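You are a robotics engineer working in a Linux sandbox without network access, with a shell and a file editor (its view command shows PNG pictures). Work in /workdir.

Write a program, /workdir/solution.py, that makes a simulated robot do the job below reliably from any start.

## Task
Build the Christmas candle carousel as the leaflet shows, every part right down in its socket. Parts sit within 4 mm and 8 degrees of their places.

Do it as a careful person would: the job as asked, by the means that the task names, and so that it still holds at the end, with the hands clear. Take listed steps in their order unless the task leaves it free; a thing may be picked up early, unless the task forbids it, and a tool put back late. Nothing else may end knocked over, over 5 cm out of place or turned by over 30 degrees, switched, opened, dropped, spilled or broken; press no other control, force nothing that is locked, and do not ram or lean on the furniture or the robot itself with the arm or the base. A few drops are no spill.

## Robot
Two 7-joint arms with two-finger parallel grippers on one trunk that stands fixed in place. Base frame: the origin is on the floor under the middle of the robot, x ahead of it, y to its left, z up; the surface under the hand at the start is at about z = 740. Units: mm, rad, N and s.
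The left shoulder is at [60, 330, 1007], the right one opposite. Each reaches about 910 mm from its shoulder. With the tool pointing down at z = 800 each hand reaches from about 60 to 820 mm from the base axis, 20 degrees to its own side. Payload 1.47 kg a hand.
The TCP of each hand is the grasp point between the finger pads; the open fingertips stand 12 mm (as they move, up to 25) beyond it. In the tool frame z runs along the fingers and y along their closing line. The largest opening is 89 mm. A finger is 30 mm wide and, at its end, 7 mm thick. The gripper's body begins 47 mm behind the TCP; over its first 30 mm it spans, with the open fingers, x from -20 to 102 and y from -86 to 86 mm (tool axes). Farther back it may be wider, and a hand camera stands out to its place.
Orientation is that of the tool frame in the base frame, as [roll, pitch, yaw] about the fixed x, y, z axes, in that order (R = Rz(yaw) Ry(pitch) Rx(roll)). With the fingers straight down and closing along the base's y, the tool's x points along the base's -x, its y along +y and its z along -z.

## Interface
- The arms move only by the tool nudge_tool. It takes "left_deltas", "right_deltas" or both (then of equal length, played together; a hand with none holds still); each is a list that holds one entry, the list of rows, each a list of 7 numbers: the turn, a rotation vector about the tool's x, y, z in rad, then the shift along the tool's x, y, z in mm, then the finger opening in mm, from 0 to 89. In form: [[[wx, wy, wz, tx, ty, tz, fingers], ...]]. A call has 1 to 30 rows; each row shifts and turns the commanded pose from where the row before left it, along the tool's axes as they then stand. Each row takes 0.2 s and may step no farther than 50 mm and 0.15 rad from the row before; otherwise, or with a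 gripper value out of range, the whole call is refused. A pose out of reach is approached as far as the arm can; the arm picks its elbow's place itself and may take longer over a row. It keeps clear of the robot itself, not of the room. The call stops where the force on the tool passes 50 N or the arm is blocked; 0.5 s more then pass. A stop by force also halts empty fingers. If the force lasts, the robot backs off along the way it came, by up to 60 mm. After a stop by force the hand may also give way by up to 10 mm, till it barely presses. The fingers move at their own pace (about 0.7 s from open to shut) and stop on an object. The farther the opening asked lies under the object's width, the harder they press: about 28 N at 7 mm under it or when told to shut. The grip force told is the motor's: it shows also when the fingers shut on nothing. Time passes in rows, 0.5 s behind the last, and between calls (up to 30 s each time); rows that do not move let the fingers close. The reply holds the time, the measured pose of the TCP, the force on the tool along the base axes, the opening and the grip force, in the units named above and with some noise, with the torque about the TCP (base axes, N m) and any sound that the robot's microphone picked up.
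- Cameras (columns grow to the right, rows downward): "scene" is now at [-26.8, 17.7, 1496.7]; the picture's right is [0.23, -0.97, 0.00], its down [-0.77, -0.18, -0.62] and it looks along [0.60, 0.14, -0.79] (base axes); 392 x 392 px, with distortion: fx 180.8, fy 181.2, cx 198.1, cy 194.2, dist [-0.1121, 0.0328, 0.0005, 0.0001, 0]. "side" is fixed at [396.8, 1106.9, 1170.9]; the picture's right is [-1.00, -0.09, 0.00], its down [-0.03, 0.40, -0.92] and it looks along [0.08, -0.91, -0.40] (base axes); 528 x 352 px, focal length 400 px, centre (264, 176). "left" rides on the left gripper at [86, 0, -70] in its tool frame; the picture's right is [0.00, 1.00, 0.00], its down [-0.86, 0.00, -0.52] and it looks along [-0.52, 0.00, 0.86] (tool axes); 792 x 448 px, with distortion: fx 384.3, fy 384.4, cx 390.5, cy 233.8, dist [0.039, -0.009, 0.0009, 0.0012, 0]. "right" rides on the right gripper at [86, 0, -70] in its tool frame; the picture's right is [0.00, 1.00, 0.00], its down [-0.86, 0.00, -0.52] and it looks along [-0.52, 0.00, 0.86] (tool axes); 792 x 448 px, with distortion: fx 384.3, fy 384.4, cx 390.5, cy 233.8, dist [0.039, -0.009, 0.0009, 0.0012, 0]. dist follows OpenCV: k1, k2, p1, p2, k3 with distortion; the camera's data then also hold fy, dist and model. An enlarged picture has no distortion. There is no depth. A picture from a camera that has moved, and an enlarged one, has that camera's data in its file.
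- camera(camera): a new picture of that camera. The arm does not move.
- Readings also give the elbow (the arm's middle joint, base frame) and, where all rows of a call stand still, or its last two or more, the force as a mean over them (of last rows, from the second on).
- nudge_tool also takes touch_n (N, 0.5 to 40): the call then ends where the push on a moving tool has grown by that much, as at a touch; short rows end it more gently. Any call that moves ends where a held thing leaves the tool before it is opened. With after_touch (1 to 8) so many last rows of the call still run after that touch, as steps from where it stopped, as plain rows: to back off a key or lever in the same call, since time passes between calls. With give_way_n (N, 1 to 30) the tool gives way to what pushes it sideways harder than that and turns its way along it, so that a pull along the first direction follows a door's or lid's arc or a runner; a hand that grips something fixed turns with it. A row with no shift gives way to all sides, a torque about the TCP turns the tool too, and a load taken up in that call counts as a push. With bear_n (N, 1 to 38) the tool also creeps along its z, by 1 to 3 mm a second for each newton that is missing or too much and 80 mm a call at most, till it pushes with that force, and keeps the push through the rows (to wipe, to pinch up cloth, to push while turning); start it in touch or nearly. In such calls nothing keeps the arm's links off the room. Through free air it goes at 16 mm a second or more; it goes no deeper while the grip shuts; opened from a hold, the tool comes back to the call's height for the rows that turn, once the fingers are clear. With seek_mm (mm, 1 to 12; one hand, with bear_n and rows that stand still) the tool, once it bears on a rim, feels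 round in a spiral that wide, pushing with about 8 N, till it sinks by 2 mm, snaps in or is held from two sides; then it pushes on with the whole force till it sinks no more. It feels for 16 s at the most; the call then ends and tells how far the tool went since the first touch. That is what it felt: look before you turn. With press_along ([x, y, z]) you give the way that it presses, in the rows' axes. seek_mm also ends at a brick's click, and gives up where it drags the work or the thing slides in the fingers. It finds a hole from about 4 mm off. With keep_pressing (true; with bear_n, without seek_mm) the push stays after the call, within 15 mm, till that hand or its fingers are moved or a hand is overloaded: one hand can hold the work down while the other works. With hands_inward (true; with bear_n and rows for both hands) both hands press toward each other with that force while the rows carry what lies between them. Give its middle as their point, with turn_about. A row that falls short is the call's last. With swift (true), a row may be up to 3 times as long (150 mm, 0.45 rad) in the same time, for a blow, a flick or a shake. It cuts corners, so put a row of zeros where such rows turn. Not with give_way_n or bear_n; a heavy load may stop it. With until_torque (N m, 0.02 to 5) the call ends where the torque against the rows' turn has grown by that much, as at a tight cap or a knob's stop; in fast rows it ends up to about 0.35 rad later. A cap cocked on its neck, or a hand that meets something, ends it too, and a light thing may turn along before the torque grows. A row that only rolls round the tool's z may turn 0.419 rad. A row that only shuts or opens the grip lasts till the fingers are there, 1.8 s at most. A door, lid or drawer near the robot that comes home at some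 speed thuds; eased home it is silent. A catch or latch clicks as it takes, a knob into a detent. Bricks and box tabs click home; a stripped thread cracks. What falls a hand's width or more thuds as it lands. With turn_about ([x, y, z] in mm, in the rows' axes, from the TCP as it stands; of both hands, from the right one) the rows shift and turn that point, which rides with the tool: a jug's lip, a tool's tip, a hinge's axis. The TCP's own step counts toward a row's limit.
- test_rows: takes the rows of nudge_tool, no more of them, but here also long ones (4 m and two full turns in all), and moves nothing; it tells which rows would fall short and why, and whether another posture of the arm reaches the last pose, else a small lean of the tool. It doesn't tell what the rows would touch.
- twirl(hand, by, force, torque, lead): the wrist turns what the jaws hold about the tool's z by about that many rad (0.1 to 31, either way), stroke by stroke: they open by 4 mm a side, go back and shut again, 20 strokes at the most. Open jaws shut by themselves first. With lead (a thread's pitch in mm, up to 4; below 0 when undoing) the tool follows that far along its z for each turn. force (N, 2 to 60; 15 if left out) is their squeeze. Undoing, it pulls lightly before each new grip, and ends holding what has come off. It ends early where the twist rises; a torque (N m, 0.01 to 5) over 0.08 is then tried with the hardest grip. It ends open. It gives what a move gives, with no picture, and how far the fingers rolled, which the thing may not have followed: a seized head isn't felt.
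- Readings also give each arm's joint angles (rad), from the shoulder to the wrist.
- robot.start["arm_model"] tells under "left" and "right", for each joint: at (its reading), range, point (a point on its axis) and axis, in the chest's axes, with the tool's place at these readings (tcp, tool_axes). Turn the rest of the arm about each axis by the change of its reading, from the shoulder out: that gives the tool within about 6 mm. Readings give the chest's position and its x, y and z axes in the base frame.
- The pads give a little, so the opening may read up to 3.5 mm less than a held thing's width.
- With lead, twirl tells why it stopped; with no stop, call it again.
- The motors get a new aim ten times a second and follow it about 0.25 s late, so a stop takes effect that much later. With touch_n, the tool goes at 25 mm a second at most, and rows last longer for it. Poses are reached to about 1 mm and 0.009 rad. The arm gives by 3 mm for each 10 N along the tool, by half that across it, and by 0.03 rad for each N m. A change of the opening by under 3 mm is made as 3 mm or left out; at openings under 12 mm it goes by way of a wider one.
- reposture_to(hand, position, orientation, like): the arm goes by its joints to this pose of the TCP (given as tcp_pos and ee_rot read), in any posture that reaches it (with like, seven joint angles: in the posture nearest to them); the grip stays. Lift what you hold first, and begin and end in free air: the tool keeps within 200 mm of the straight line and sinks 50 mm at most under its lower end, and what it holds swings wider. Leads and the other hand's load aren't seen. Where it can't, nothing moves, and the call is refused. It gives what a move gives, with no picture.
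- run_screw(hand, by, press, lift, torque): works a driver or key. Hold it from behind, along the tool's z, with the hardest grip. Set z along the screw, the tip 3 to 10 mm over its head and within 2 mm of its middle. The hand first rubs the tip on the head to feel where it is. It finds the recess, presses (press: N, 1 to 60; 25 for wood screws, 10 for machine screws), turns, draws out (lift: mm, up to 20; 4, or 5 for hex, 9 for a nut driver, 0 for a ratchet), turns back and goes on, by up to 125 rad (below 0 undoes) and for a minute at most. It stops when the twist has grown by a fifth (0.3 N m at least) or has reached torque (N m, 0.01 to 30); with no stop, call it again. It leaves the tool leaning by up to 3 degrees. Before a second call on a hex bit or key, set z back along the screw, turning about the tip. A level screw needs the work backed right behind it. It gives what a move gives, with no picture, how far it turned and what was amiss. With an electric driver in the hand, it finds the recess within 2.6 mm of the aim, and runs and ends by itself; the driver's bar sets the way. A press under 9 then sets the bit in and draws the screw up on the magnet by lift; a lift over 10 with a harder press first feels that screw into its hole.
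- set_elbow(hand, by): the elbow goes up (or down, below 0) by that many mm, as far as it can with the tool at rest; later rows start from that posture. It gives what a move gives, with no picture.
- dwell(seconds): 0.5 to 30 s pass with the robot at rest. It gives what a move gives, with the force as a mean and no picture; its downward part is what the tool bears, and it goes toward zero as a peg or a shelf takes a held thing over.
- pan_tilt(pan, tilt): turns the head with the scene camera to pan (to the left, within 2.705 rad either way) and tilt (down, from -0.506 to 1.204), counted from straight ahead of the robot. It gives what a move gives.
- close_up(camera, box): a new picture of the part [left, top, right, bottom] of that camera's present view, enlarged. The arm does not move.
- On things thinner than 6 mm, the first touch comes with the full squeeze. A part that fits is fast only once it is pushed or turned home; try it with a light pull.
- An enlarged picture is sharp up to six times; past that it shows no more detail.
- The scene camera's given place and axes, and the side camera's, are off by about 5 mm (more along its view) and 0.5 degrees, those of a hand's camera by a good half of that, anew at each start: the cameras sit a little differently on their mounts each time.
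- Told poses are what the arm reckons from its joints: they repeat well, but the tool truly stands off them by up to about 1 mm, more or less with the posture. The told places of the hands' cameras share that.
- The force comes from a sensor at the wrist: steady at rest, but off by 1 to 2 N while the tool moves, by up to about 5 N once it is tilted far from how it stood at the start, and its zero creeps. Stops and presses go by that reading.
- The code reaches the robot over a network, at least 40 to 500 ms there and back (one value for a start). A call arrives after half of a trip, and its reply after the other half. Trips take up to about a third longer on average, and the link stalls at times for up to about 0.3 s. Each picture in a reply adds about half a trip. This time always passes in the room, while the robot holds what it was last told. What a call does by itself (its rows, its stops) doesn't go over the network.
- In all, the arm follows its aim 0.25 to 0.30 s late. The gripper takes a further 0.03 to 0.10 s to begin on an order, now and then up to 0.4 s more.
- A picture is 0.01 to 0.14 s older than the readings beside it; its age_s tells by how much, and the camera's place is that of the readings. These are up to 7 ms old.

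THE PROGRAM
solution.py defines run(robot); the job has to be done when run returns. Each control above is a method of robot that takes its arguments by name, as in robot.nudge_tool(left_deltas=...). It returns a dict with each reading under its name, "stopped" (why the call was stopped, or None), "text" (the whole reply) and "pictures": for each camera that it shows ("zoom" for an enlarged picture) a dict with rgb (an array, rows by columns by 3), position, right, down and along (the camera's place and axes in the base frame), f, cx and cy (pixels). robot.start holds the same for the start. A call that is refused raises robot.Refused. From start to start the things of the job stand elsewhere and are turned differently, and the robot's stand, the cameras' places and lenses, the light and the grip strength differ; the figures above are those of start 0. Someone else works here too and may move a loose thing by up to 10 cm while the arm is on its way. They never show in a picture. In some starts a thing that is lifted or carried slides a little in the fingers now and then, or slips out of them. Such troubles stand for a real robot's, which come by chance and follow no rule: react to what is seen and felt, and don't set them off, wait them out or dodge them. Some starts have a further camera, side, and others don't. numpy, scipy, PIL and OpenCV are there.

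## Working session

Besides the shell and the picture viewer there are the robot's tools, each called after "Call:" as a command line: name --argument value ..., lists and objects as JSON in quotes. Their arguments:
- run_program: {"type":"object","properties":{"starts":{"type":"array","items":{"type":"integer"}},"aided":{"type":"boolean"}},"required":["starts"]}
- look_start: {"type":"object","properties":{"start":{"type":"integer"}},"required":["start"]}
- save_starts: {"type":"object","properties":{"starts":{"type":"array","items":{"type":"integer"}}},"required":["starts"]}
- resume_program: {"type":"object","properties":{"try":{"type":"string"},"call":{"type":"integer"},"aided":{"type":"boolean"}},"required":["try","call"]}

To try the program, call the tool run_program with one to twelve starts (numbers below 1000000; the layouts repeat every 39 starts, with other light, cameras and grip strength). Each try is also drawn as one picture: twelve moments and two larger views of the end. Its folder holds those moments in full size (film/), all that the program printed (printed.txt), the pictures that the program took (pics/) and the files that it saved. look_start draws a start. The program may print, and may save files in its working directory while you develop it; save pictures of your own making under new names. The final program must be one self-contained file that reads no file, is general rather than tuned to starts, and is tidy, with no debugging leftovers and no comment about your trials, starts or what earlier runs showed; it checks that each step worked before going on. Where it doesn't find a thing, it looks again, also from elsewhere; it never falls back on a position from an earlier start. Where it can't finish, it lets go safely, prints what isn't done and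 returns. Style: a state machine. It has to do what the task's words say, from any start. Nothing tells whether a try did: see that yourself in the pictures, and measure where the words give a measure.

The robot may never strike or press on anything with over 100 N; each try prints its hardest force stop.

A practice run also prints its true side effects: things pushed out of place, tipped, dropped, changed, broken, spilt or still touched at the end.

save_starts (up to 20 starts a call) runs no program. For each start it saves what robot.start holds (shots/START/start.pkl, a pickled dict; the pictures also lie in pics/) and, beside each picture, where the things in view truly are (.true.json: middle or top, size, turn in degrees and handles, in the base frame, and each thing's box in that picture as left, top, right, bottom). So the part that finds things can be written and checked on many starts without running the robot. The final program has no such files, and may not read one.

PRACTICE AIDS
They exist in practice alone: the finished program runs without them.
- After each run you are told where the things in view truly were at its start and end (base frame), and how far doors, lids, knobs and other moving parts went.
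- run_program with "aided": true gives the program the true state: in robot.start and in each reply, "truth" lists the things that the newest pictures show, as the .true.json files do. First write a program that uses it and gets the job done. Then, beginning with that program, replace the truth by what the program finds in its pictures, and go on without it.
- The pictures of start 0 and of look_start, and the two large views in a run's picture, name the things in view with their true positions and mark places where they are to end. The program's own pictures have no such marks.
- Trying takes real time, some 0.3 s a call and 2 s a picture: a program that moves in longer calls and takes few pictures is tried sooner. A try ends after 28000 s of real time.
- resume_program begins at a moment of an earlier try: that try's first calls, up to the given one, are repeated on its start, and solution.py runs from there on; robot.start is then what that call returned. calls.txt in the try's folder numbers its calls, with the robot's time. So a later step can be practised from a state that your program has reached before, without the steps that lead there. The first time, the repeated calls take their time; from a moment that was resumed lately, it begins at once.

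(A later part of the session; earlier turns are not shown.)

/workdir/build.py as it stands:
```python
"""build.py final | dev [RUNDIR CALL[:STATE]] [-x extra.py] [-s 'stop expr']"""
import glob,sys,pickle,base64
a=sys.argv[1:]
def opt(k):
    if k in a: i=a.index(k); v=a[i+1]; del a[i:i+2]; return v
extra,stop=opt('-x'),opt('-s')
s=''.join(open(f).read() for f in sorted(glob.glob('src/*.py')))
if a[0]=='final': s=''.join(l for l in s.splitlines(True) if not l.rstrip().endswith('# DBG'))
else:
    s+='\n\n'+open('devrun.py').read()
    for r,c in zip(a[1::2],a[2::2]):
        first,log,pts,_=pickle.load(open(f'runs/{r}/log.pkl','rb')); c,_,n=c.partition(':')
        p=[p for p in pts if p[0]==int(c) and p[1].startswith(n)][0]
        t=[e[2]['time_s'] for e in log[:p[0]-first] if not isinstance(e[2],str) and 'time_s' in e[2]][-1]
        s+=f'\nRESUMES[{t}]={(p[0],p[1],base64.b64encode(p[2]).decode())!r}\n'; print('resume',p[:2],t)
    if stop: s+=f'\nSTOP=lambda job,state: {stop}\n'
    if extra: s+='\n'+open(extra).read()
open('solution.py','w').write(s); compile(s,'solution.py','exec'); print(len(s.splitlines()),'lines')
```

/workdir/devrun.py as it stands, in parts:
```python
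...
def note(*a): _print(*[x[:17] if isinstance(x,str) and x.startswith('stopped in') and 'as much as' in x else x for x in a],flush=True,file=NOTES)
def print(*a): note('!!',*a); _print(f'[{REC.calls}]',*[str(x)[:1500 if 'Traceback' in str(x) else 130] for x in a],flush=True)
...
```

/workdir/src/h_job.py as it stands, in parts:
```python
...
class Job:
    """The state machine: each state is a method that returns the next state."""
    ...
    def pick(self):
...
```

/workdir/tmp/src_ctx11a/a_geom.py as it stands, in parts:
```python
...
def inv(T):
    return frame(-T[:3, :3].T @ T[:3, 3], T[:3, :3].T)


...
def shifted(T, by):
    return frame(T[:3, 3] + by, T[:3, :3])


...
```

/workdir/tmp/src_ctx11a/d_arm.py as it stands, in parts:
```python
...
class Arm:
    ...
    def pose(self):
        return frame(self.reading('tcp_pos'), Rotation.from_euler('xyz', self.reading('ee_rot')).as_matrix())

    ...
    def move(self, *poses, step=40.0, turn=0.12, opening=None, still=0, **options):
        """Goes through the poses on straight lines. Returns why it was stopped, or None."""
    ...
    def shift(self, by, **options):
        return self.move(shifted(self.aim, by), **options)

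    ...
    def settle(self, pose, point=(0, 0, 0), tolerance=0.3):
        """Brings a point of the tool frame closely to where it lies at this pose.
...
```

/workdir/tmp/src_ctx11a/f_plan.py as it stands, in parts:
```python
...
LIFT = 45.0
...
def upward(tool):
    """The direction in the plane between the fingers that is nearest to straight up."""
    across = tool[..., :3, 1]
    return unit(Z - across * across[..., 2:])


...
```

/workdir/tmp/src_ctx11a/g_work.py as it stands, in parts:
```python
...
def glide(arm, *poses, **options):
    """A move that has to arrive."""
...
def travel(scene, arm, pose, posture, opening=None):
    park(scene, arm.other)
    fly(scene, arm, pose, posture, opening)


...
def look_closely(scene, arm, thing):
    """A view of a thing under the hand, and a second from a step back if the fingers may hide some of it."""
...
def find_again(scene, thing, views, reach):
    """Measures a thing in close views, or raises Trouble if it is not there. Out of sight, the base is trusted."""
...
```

View /workdir/tmp/m.png

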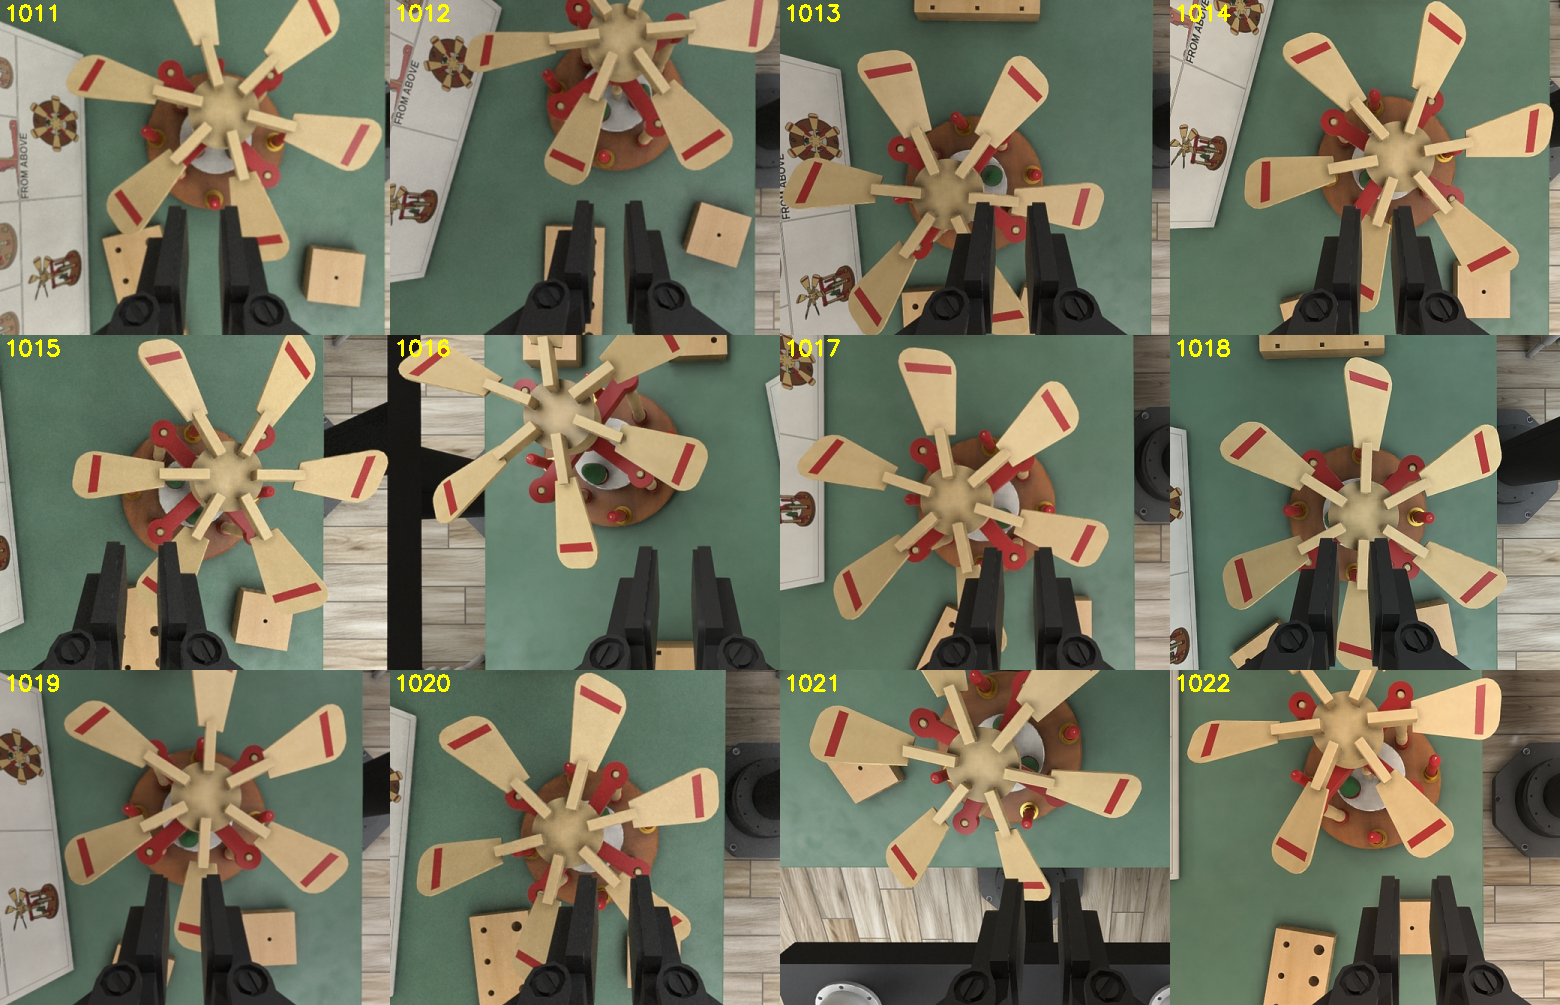

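```bash
cd /workdir && python - <<'E'
import cv2,glob,re,numpy as np
fs=sorted(glob.glob('runs/047_start1018/pics/*zoom*.png'),key=lambda f:int(re.findall(r'\d+',f.split('/')[-1])[0]))[-10:]
ims=[cv2.imread(f) for f in fs[:4]]
cv2.imwrite('tmp/m.png',np.vstack([np.hstack(ims[:2]),np.hstack(ims[2:])]))
E
cat > t61.py <<'E'
import glob,re
for f in sorted(glob.glob('runs/0[34]*/notes.txt')):
    L=open(f).read().splitlines()
    for i,l in enumerate(L):
        m=re.match(r'\s+plan vane at (\[.*?\]) (\w+) (\w+) ([\d.]+) lean (-?\d+)',l)
        if m and float(m.group(4))>8.3 and m.group(3)!='SLIDE':
            seg=[]
            for k in L[i+1:]:
                if k.startswith('['): break
                seg.append(k)
            d=[s.strip() for s in seg if s.strip().startswith(('down','grip'))]
            if d: print(f[5:18],L[i-1].split()[0],m.group(1),m.group(3),m.group(4),m.group(5),' | '.join(d)[:110])
E
python t61.py
```

```text
031_start64/n [781] [693, -79, 747] SET_DOWN 15.8 -10 down [-0.25 -0.6  -0.41] [ 0.4 -0.9  0.1] None | grip 8.1 15.8 27.8 [ 1.6 -0.7  2.8]
032_start64/n [719] [766, -72, 747] SET_DOWN 15.3 -20 down [ 0.21 -0.3  -0.26] [ 0.1 -1.6  0. ] None | grip 8.1 15.3 28.3 [ 1.2 -0.8  2. ]
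033_start112/ [681] [431, 3, 746] SET_DOWN 14.0 -10 down [-0.4   0.31  0.15] [-0.8  0.  -0.4] None | grip 8.0 14.0 28.1 [-0.8 -0.3  2.9]
033_start113/ [749] [582, -261, 746] SET_DOWN 12.7 -10 down [-0.   -0.18 -0.33] [-0.6  0.1  0.3] None | grip 8.3 12.7 27.8 [-0.3  0.3  5.1]
033_start113/ [805] [763, -267, 746] SET_DOWN 12.7 -10 down [ 0.46 -0.67 -0.39] [-0.4  0.   0.5] None | grip 7.9 12.7 28.3 [ 0.2 -0.1  4.6]
033_start77/n [935] [782, -270, 746] SET_DOWN 10.7 -10 down [-0.06  0.47 -0.8 ] [-0.4  0.   0. ] None | grip 8.0 10.7 28.3 [-0.7 -0.1  2.3]
033_start87/n [656] [332, -233, 747] SET_DOWN 10.7 0 down [ 0.42 -0.75 -0.58] [ 0.4  0.6 -0.4] None | grip 7.9 10.7 28.1 [1.3 0.1 2.2]
033_start92/n [745] [724, -334, 747] SET_DOWN 10.7 -20 down [-0.93 -0.37 -0.58] [ 1.3 -0.1  0.3] None | grip 8.0 10.7 25.6 [ 1.4 -0.1  2.2]
033_start98/n [785] [915, -169, 746] SET_DOWN 10.6 -10 down [0.38 1.03 0.93] [-0.7 -1.3  1.9] None | grip 8.1 10.6 28.1 [-0.5 -1.3  2.5]
034_start113/ [936] [825, -293, 749] FLIP 23.4 150 down [-0.01  0.29  0.54] [ 0.9 -1.   1.3] None | grip 7.9 23.4 27.6 [ 0.8 -0.9  1.2]
035_start77/n [876] [746, -208, 747] SET_DOWN 12.7 0 down [-0.22 -0.11 -0.07] [-0.4  0.  -0.4] None | grip 8.0 12.7 27.7 [-0.7 -0.4  3. ]
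038_start64/n [902] [689, -102, 747] SET_DOWN 10.7 -10 down [ 0.12 -0.74  0.18] [ 0.6 -1.   0.2] None | grip 8.1 10.7 27.8 [ 0.6 -0.8  1.8]
042_start117/ [594] [669, -55, 746] SET_DOWN 12.7 0 down [-0.61  0.69  0.57] [-0.6  0.   0.7] None | grip 8.1 12.7 28.2 [-0.4 -0.4  3.9]
042_start119/ [546] [552, -192, 745] SET_DOWN 10.7 0 down [-0.26  0.03 -0.37] [ 0.   0.1 -0.2] None | grip 8.1 10.7 27.8 [0.4 0.1 1. ]
042_start119/ [602] [451, -317, 747] SET_DOWN 13.7 10 down [0.16 0.06 0.48] [ 0.  -0.2  0.1] None | grip 0.0 13.7 22.0 [ 1.5 -1.2  7.4]
042_start119/ [645] [449, -316, 747] SET_DOWN 12.7 30 down [-0.42 -0.3  -0.02] [0.3 0.3 0.5] None | grip 8.1 12.7 27.7 [ 1.4 -0.1  2.7]
042_start120/ [584] [754, -227, 746] SET_DOWN 14.0 -10 down [ 0.08 -0.24  0.41] [ 0.6 -0.3  0.3] None | grip 8.0 14.0 27.9 [ 1.4 -0.4  4.2]
042_start121/ [545] [820, -129, 746] SET_DOWN 10.7 -20 down [-0.16  1.04 -0.54] [-0.4  0.3 -0.3] None | grip 8.0 10.7 27.6 [0.6 0.3 1.9]
042_start122/ [555] [746, -125, 746] SET_DOWN 15.3 -20 down [-0.01 -0.54  0.04] [ 0.2 -0.2 -0.1] None | grip 8.0 15.3 28.1 [ 0.3 -0.1  0.7]
042_start123/ [681] [556, -47, 746] SET_DOWN 10.7 -10 down [0.05 1.   0.48] [-0.9  0.1 -0.4] None | grip 8.1 10.7 24.3 [-0.7  0.7  1.8]
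042_start123/ [736] [872, -163, 747] SET_DOWN 13.7 30 down [-0.2  -0.   -0.65] [-1.3 -0.3  0.2] None | grip 8.1 13.7 24.1 [-1.1 -1.   2.2]
042_start124/ [592] [702, -179, 746] SET_DOWN 14.0 -10 down [-0.09  0.04  0.59] [-0.3 -0.3  0.3] None | grip 8.0 14.0 25.2 [ 0.2 -0.6  3.3]
042_start124/ [642] [818, -293, 746] SET_DOWN 15.3 -20 down [ 0.13 -0.44  0.49] [-0.4 -0.3  0.1] None | grip 8.0 15.3 24.3 [-0.5 -0.5  2.2]
042_start124/ [689] [804, -415, 747] SET_DOWN 12.7 20 down [-0.33  0.8   0.17] [-0.5 -0.3 -0.1] None | grip 8.0 12.7 25.3 [-1.1 -0.6  2.7]
042_start125/ [650] [608, -139, 747] SET_DOWN 10.7 0 down [-0.56 -0.54  0.44] [ 0.4  0.4 -0.2] None | grip 8.2 10.7 27.7 [1.1 0.4 1.6]
042_start125/ [711] [869, -332, 746] SET_DOWN 18.6 -30 down [-0.03  0.19 -0.19] [ 0.6  0.  -0.4] None | grip 8.2 18.6 28.5 [0.6 0.  2.1]
042_start126/ [606] [331, -232, 746] SET_DOWN 10.7 0 down [ 0.68 -0.13  0.06] [-0.6 -0.1 -1.4] None | grip 8.1 10.7 21.2 [ 0.1 -0.8  0.2]
042_start128/ [609] [837, -205, 746] SET_DOWN 13.7 30 down [ 0.71 -0.46  0.11] [ 1.4 -0.4  0.7] None | grip 7.9 13.7 28.1 [ 1.1 -1.   3.3]
043_start129/ [556] [576, -128, 746] SET_DOWN 14.0 -10 down [ 0.04  0.58 -0.44] [-0.2 -0.6  0.3] None | grip 8.0 14.0 27.9 [-0.1 -1.   4.3]
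043_start130/ [594] [727, -109, 746] SET_DOWN 10.7 -10 down [-0.49 -0.    0.65] [-0.2  0.   0.5] None | grip 8.0 10.7 27.9 [ 0.1 -0.1  3.2]
043_start131/ [555] [724, -334, 747] SET_DOWN 10.7 -20 down [-0.5  -0.78 -0.53] [ 0.5  0.1 -0.5] None | grip 8.1 10.7 28.0 [ 0.5 -0.8  2.5]
043_start132/ [561] [833, -244, 747] SET_DOWN 12.7 20 down [ 0.04 -1.49 -0.56] [0.4 0.  0.3] None | grip 8.0 12.7 25.3 [0.  0.1 3.6]
043_start132/ [678] [565, -91, 746] SET_DOWN 10.7 30 down [ 0.27 -0.03 -0.16] [0.4 0.1 0.6] None | grip 8.0 10.7 25.8 [0.6 0.3 0.9]
043_start135/ [677] [735, -286, 747] SET_DOWN 12.7 0 down [ 0.37  1.39 -0.15] [-0.3  1.  -0.3] None | grip 7.9 12.7 27.6 [0.3 0.8 2.2]
043_start136/ [512] [772, -347, 747] SET_DOWN 15.3 -20 down [-0.07 -0.08 -0.6 ] [ 0.1 -0.1  0.4] None | grip 8.0 15.3 25.6 [1.1 0.5 2.6]
043_start136/ [674] [820, -217, 747] SET_DOWN 12.7 30 down [ 0.03 -0.45  0.01] [ 0.3 -0.3  0.1] None | grip 8.0 12.7 26.1 [ 0.9 -0.2  2.4]
043_start136/ [839] [787, 108, 746] SET_DOWN 20.1 45 down [ 0.19 -0.54  0.11] [-0.2 -0.5  0.1] None | grip 8.0 20.1 25.9 [ 0.3 -0.6  2.8]
043_start137/ [523] [511, -191, 749] FLIP 23.4 150 down [ 0.38 -0.01 -0.67] [-0.5 -0.4  2. ] None | grip 8.1 23.4 28.1 [-0.3 -0.3  1.9]
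043_start137/ [776] [914, -168, 746] SET_DOWN 10.6 -10 down [ 0.19 -0.8   0.32] [-1.3 -3.6  1.1] None | grip 8.1 10.6 27.9 [-1.4 -3.3  1.2]
043_start138/ [591] [838, -245, 746] SET_DOWN 12.7 30 down [-0.12 -0.27 -0.65] [-0.7  0.1  0.5] None | grip 8.1 12.7 28.1 [-0.8 -0.8  2.9]
043_start138/ [654] [721, -92, 745] SET_DOWN 12.7 10 down [-0.37  0.07  0.32] [-0.5 -0.1  0.8] None | grip 8.1 12.7 27.6 [0.1 0.2 3.6]
043_start139/ [559] [700, -355, 746] SET_DOWN 14.0 -10 down [-0.12 -0.28 -0.1 ] [ 1.  -1.  -0.1] None | grip 8.0 14.0 27.9 [ 1.  -1.   3.3]
043_start139/ [628] [639, -163, 746] SET_DOWN 10.7 -30 down [0.51 0.4  0.49] [ 1.3 -0.5  0.6] None | grip 8.0 10.7 27.8 [ 1.6 -0.5  3.7]
043_start139/ [673] [764, -220, 746] SET_DOWN 12.7 20 down [ 0.32 -0.17 -0.55] [2.2 0.1 1.5] None | grip 8.0 12.7 27.7 [2.  0.1 3.3]
044_start141/ [578] [697, -75, 746] SET_DOWN 12.7 0 down [ 0.11 -0.05  0.26] [-0.3  0.4 -0.6] None | grip 8.0 12.7 24.6 [-0.4 -0.2  2.5]
044_start142/ [725] [777, -49, 746] SET_DOWN 15.3 -20 down [-0.33 -0.54 -0.68] [0.2 0.9 0.3] None | grip 7.9 15.3 28.1 [0.1 0.6 2.2]
044_start143/ [653] [531, -91, 746] SET_DOWN 10.7 0 down [0.49 0.02 0.38] [-0.2  0.   0.6] None | grip 8.1 10.7 25.4 [0.8 0.1 2.4]
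044_start143/ [712] [621, -383, 746] SET_DOWN 10.7 -10 down [ 0.19 -0.7   0.07] [-0.1 -0.7  1.1] None | grip 8.1 10.7 25.0 [ 0.8 -1.2  3. ]
044_start144/ [607] [793, -207, 747] SET_DOWN 12.7 20 down [ 0.26  0.43 -0.89] [ 0.4  0.6 -1.1] None | grip 8.1 12.7 28.2 [1.2 0.4 1.8]
044_start144/ [668] [642, -138, 746] SET_DOWN 14.0 -10 down [ 0.06  0.51 -0.14] [ 0.4  1.  -0.7] None | grip 8.1 14.0 27.7 [0.8 0.4 3.1]
044_start145/ [460] [759, -165, 747] SET_DOWN 12.7 10 down [-0.32  0.04 -0.3 ] [-0.7  0.2 -0.3] None | grip 7.9 12.7 22.7 [ 0.1 -0.6  3.6]
044_start145/ [515] [630, -10, 746] SET_DOWN 14.0 -10 down [ 0.98  0.28 -0.44] [-0.1 -0.3 -0.1] None | grip 7.9 14.0 22.5 [1.7 0.3 3.1]
044_start146/ [523] [650, -44, 746] SET_DOWN 10.7 0 down [-0.3   0.   -0.17] [-0.2  0.2 -0.2] None | grip 8.0 10.7 28.2 [0.  0.5 1.7]
044_start146/ [567] [761, -50, 746] SET_DOWN 12.7 20 down [ 0.69  0.8  -0.16] [ 0.   0.6 -0.2] None | grip 8.0 12.7 28.0 [0.9 1.1 2.5]
044_start147/ [639] [724, -405, 749] FLIP 23.4 150 down [ 0.17 -0.21 -0.45] [0.8 1.2 0.3] None | grip 8.0 23.4 20.8 [1.  1.2 0.3]
044_start147/ [826] [607, -190, 749] FLIP 23.4 135 down [0.08 0.67 0.15] [1.1 1.3 0.6] None | grip 8.0 23.4 20.8 [1.4 1.4 1.1]
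044_start149/ [553] [775, -324, 746] SET_DOWN 12.7 0 down [-0.19 -0.12 -0.76] [0.7 1.  0.1] None | grip 8.2 12.7 27.6 [1.  1.2 2.7]
044_start150/ [553] [405, 120, 746] SET_DOWN 14.0 -10 down [ 0.05 -0.36  0.98] [-0.1  0.2 -0.3] None | grip 7.9 14.0 27.6 [-0.6  0.3  6. ]
044_start150/ [610] [865, -232, 746] SET_DOWN 18.6 -30 down [ 0.4  -0.33  0.15] [-0.6 -0.4  0.5] None | grip 7.9 18.6 28.5 [-0.3 -0.3  3.2]
044_start151/ [620] [431, 3, 746] SET_DOWN 14.0 -10 down [-0.48  0.23 -1.1 ] [-0.1 -0.2  0.7] None | grip 12.4 14.0 0.0 [-0.4 -0.4  0.2]
044_start152/ [610] [582, -261, 746] SET_DOWN 13.1 -20 down [ 0.38 -0.92 -0.42] [-0.1  0.1 -0.1] None | grip 8.1 13.1 23.5 [-0.1  0.3  1.9]
044_start152/ [674] [763, -267, 746] SET_DOWN 12.7 -10 down [ 0.16  0.29 -0.86] [0.  0.2 0.5] None | grip 8.1 12.7 23.6 [-0.1  0.2  3.8]
```

View /workdir/tmp/m.png

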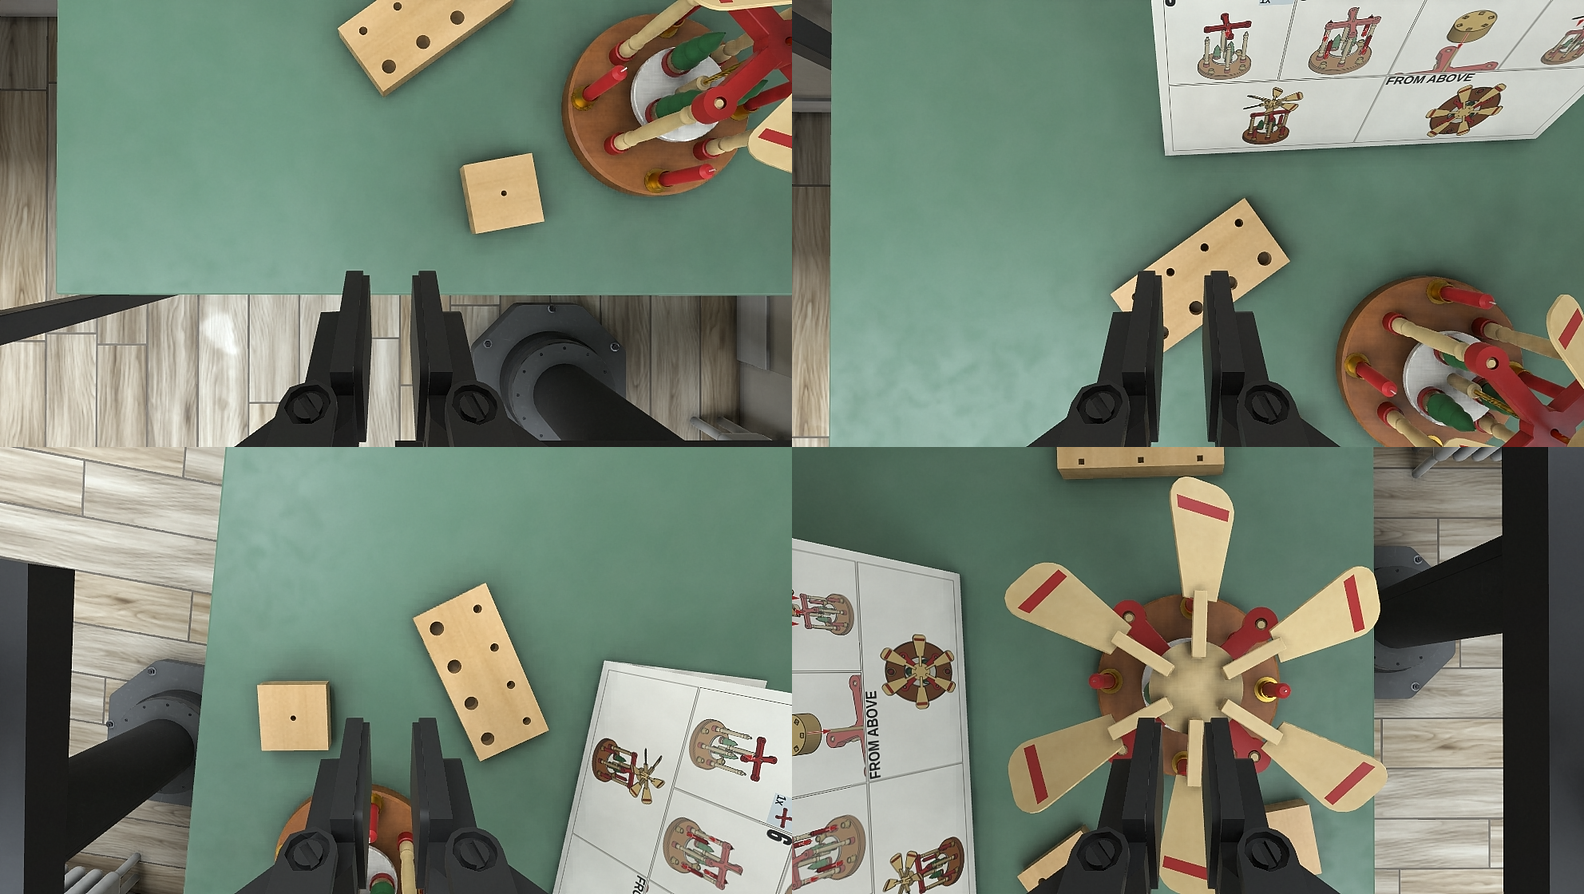

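```bash
cd /workdir && cat > x6.py <<'E'
def _pick(self):
    scene,plan=self.scene,self.plan
    arm,thing,grip=plan.arm,plan.thing,plan.grip
    travel(scene,arm,plan.pick.hover,plan.pick.posture,grip.opening)
    home=plan.pick.tool
    for rep in range(3):
      for dz in (-1.2,-0.6,0,0.6,1.4):
        for dy in (-1.2,0,1.2):
            find_again(scene,thing,look_closely(scene,arm,thing),12)
            true=thing.pose@grip.pose
            tool=shifted(true,dz*Z+dy*true[:3,1]); up=upward(tool)
            arm.settle(shifted(tool,up*(LIFT-6)),tolerance=0.5)
            s0=arm.shift(up*(up@(tool-arm.pose)[:3,3]),step=5,touch_n=6)
            off=(inv(true)@arm.pose)[:3,3]
            s=arm.grip(0,still=3)
            note('EXP',dz,dy,off.round(1),round(thing.pose[2,3],1),round(arm.pose[2,3],1),bool(s0),arm.gap,arm.force,s and s[60:100])
            if not s and arm.gap>5:
                was=arm.aim
                arm.move(shifted(was,3*Z),shifted(home,3*Z),step=8); 
                thing.pose=home@inv(was)@thing.pose
            arm.grip(grip.opening)
            glide(arm,shifted(arm.aim,LIFT*Z),step=10)
    raise SystemExit
Job.pick=_pick
E
python build.py dev 044_start151 620:PICK -x x6.py
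```

```text
resume (620, 'PICK') 1106.8
2609 lines
```

Call:
resume_program --try "044_start151" --call 620

```text
start 151: the program ran to its end; ended at 1808 s after 479 calls; force stops 1, the hardest at 50 N; side effects: none; picture: runs/048_start151/film.png
truly, at the start (base frame, mm): carousel base middle [523.0, 173.0, 761.0], turned -89.0 degrees; carousel post middle [613.0, 494.0, 814.0], turned -96.0 degrees; small red candle middle [565.0, 499.0, 783.0], turned -96.0 degrees; carousel post middle [608.0, 449.0, 814.0], turned -96.0 degrees; small red candle middle [560.0, 454.0, 783.0], turned -96.0 degrees; carousel post middle [603.0, 403.0, 814.0], turned -96.0 degrees; small red candle middle [555.0, 408.0, 783.0], turned -96.0 degrees; carousel post middle [598.0, 357.0, 814.0], turned -96.0 degrees; small red candle middle [550.0, 362.0, 783.0], turned -96.0 degrees; carousel turntable middle [393.0, 364.0, 837.0], turned -101.0 degrees; little fir tree middle [357.0, 252.0, 769.0], turned -90.0 degrees; little fir tree middle [373.0, 101.0, 769.0], turned -120.0 degrees; little fir tree middle [415.0, -273.0, 769.0], turned -35.0 degrees; carousel cross middle [496.0, 611.0, 746.0], turned -177.0 degrees; carousel hub middle [368.0, -176.0, 750.0], turned -55.0 degrees; carousel vane middle [431.0, 3.0, 746.0], turned -42.0 degrees
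truly, at the end (base frame, mm): carousel base middle [523.0, 173.0, 761.0], turned -89.0 degrees; carousel post middle [475.0, 124.0, 829.0], turned 122.0 degrees; small red candle middle [439.0, 172.0, 798.0], turned 53.0 degrees; carousel post middle [474.0, 222.0, 829.0], turned -118.0 degrees; small red candle middle [522.0, 258.0, 798.0], turned -89.0 degrees; carousel post middle [571.0, 222.0, 829.0], turned -179.0 degrees; small red candle middle [524.0, 88.0, 798.0], turned 110.0 degrees; carousel post middle [572.0, 125.0, 829.0], turned 180.0 degrees; small red candle middle [608.0, 174.0, 798.0], turned -172.0 degrees; carousel turntable middle [523.0, 173.0, 852.0], turned -122.0 degrees; little fir tree middle [524.0, 205.0, 819.0], turned -5.0 degrees; little fir tree middle [549.0, 157.0, 820.0], turned -118.0 degrees; little fir tree middle [495.0, 158.0, 819.0], turned 160.0 degrees; carousel cross middle [523.0, 173.0, 890.0], turned 90.0 degrees; carousel hub middle [522.0, 174.0, 941.0], turned -33.0 degrees; carousel vane middle [435.0, 6.0, 746.0], turned -41.0 degrees
```

```bash
cd /workdir && cp tmp/final_v1.py solution.py; grep "EXP\|!!" runs/048_start151/notes.txt | cut -c1-170
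```

```text
EXP -1.2 -1.2 [-0.5 -1.7  1.2] 753.4 779.7 False 8.1 [0.2 0.3 4. ] None
EXP -1.2 0 [0.  0.2 1.5] 754.2 780.0 False 8.1 [ 0.1 -0.1  4.9] None
EXP -1.2 1.2 [-0.3  1.   1.6] 753.6 780.7 False 8.1 [-0.5 -0.4  6.6] None
EXP -0.6 -1.2 [-0.  -0.8  0.3] 753.5 779.8 False 8.1 [-0.9  0.5  4.3] None
EXP -0.6 0 [-0.5 -0.1  0.9] 753.9 780.8 False 8.1 [ 0.6 -0.5  4.6] None
EXP -0.6 1.2 [0.1 0.5 0.7] 753.1 780.9 False 8.1 [0.2 0.1 5.6] None
EXP 0 -1.2 [-0.  -1.3 -0.2] 753.1 781.2 False 8.1 [0.2 0.3 5. ] None
EXP 0 0 [-0.1 -0.   0.1] 753.1 777.5 False 12.4 [ 0.  -0.1  0.9] its limit at 50 N (the readings are from
EXP 0 1.2 [-0.5  0.8  0.9] 754.1 781.3 False 8.1 [0.4 0.4 5.3] None
EXP 0.6 -1.2 [-0.3 -1.  -0.6] 753.7 781.2 False 8.1 [-0.3 -0.3  4.3] None
EXP 0.6 0 [-1.  -0.1 -0.7] 754.0 781.9 False 8.1 [ 0.4 -0.4  4.5] None
EXP 0.6 1.2 [-0.2  0.7 -0.5] 753.6 781.1 False 8.1 [-0.2 -0.1  4.8] None
EXP 1.4 -1.2 [-0.1 -1.1 -1.7] 753.5 781.8 False 8.1 [-0.4  0.2  4.1] None
EXP 1.4 0 [-0.6 -0.1 -2. ] 753.9 782.5 False 8.1 [-0.1 -0.1  3.6] None
EXP 1.4 1.2 [-0.8  2.  -2.5] 754.3 784.3 False 8.1 [-0.6  0.1  5.8] None
EXP -1.2 -1.2 [ 0.1 -1.6  1. ] 753.4 779.8 False 8.1 [ 0.2 -0.4  4.6] None
EXP -1.2 0 [-1.  -0.5  1.7] 753.6 779.3 False 8.1 [ 0.3 -0.3  4.4] None
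EXP -1.2 1.2 [-1.   1.6  0.7] 753.4 780.8 False 8.1 [-0.1 -0.5  6.3] None
EXP -0.6 -1.2 [-0.6 -1.4 -0.3] 753.5 780.5 False 8.1 [0.1 0.  3.7] None
EXP -0.6 0 [-0.3 -0.2  0.4] 753.5 780.7 False 8.1 [-0.1 -0.5  5.7] None
EXP -0.6 1.2 [-0.1  1.4  1.5] 753.2 780.6 False 8.1 [ 0.  -0.5  6.9] None
EXP 0 -1.2 [-0.2 -1.7  0.1] 753.7 780.6 False 8.1 [ 0.1 -0.1  4.2] None
EXP 0 0 [-0.   0.5  1.1] 753.3 780.5 False 8.1 [0.4 0.  5.3] None
EXP 0 1.2 [-0.6  1.   0.3] 753.3 781.5 False 8.1 [-0.1 -0.1  5.5] None
EXP 0.6 -1.2 [-0.1 -1.7  0.3] 753.4 780.2 False 8.1 [ 0.  -0.3  3.8] None
EXP 0.6 0 [-0.9  0.  -0.8] 753.4 781.9 False 8.1 [0.5 0.6 4.3] None
EXP 0.6 1.2 [ 0.5  1.  -1.3] 753.9 784.1 False 8.1 [-0.3  0.4  6. ] None
EXP 1.4 -1.2 [ 0.3 -1.6 -1.2] 753.9 781.9 False 8.1 [-0.3 -0.4  4.3] None
EXP 1.4 0 [ 0.1 -1.  -1.4] 753.3 782.2 False 8.1 [-0.4 -0.1  3.5] None
EXP 1.4 1.2 [-0.6  1.4 -0.8] 753.8 779.3 False 8.1 [ 0.  -0.3  0.7] None
EXP -1.2 -1.2 [-0.2 -1.2  1.2] 753.9 779.9 False 8.1 [-0.1 -0.4  4.4] None
EXP -1.2 0 [ 0.1 -0.   1.4] 753.8 780.1 False 8.1 [ 0.  -0.6  5.4] None
EXP -1.2 1.2 [-0.5  1.   1.6] 753.7 780.5 False 8.1 [ 0.1 -0.3  6.5] None
EXP -0.6 -1.2 [-0.8 -1.6  1. ] 754.4 779.5 False 8.1 [-0.1 -0.6  3.3] None
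EXP -0.6 0 [0.  0.1 0.6] 753.3 779.9 False 8.1 [ 0.5 -0.1  4.6] None
EXP -0.6 1.2 [0.2 0.7 0.7] 753.5 780.8 False 8.1 [ 0.2 -0.2  6.1] None
EXP 0 -1.2 [-0.7 -1.4  0.3] 754.2 780.7 False 8.1 [ 0.2 -0.1  3.9] None
EXP 0 0 [ 0.3 -0.3  0. ] 753.8 780.5 False 8.1 [-0.7  0.2  4.1] None
EXP 0 1.2 [-1.2  0.6  0.8] 753.4 780.7 False 8.1 [0.8 0.2 4.7] None
EXP 0.6 -1.2 [-0.2 -2.   0.1] 753.1 779.4 False 8.1 [-0.2 -0.5  3.6] None
EXP 0.6 0 [-0.6 -0.4 -0.5] 753.7 781.2 False 8.1 [-0.2 -0.6  4.2] None
EXP 0.6 1.2 [-0.1  1.9 -0.2] 753.7 783.1 False 8.1 [0.8 0.9 5.7] None
EXP 1.4 -1.2 [-0.1 -1.2 -1.8] 753.6 782.1 False 8.1 [0.3 0.1 3.3] None
EXP 1.4 0 [-0.5  0.2 -0.9] 753.1 781.3 False 8.1 [-0.5 -0.1  4.8] None
EXP 1.4 1.2 [-0.2  1.3 -1.2] 754.2 783.8 False 8.1 [0.4 0.5 5.4] None
```

```bash
cd /workdir && python build.py final && cmp solution.py tmp/final_v1.py && cmp solution.py runs/047_start1011/solution.py && echo same
```

```text
2485 lines
same
```

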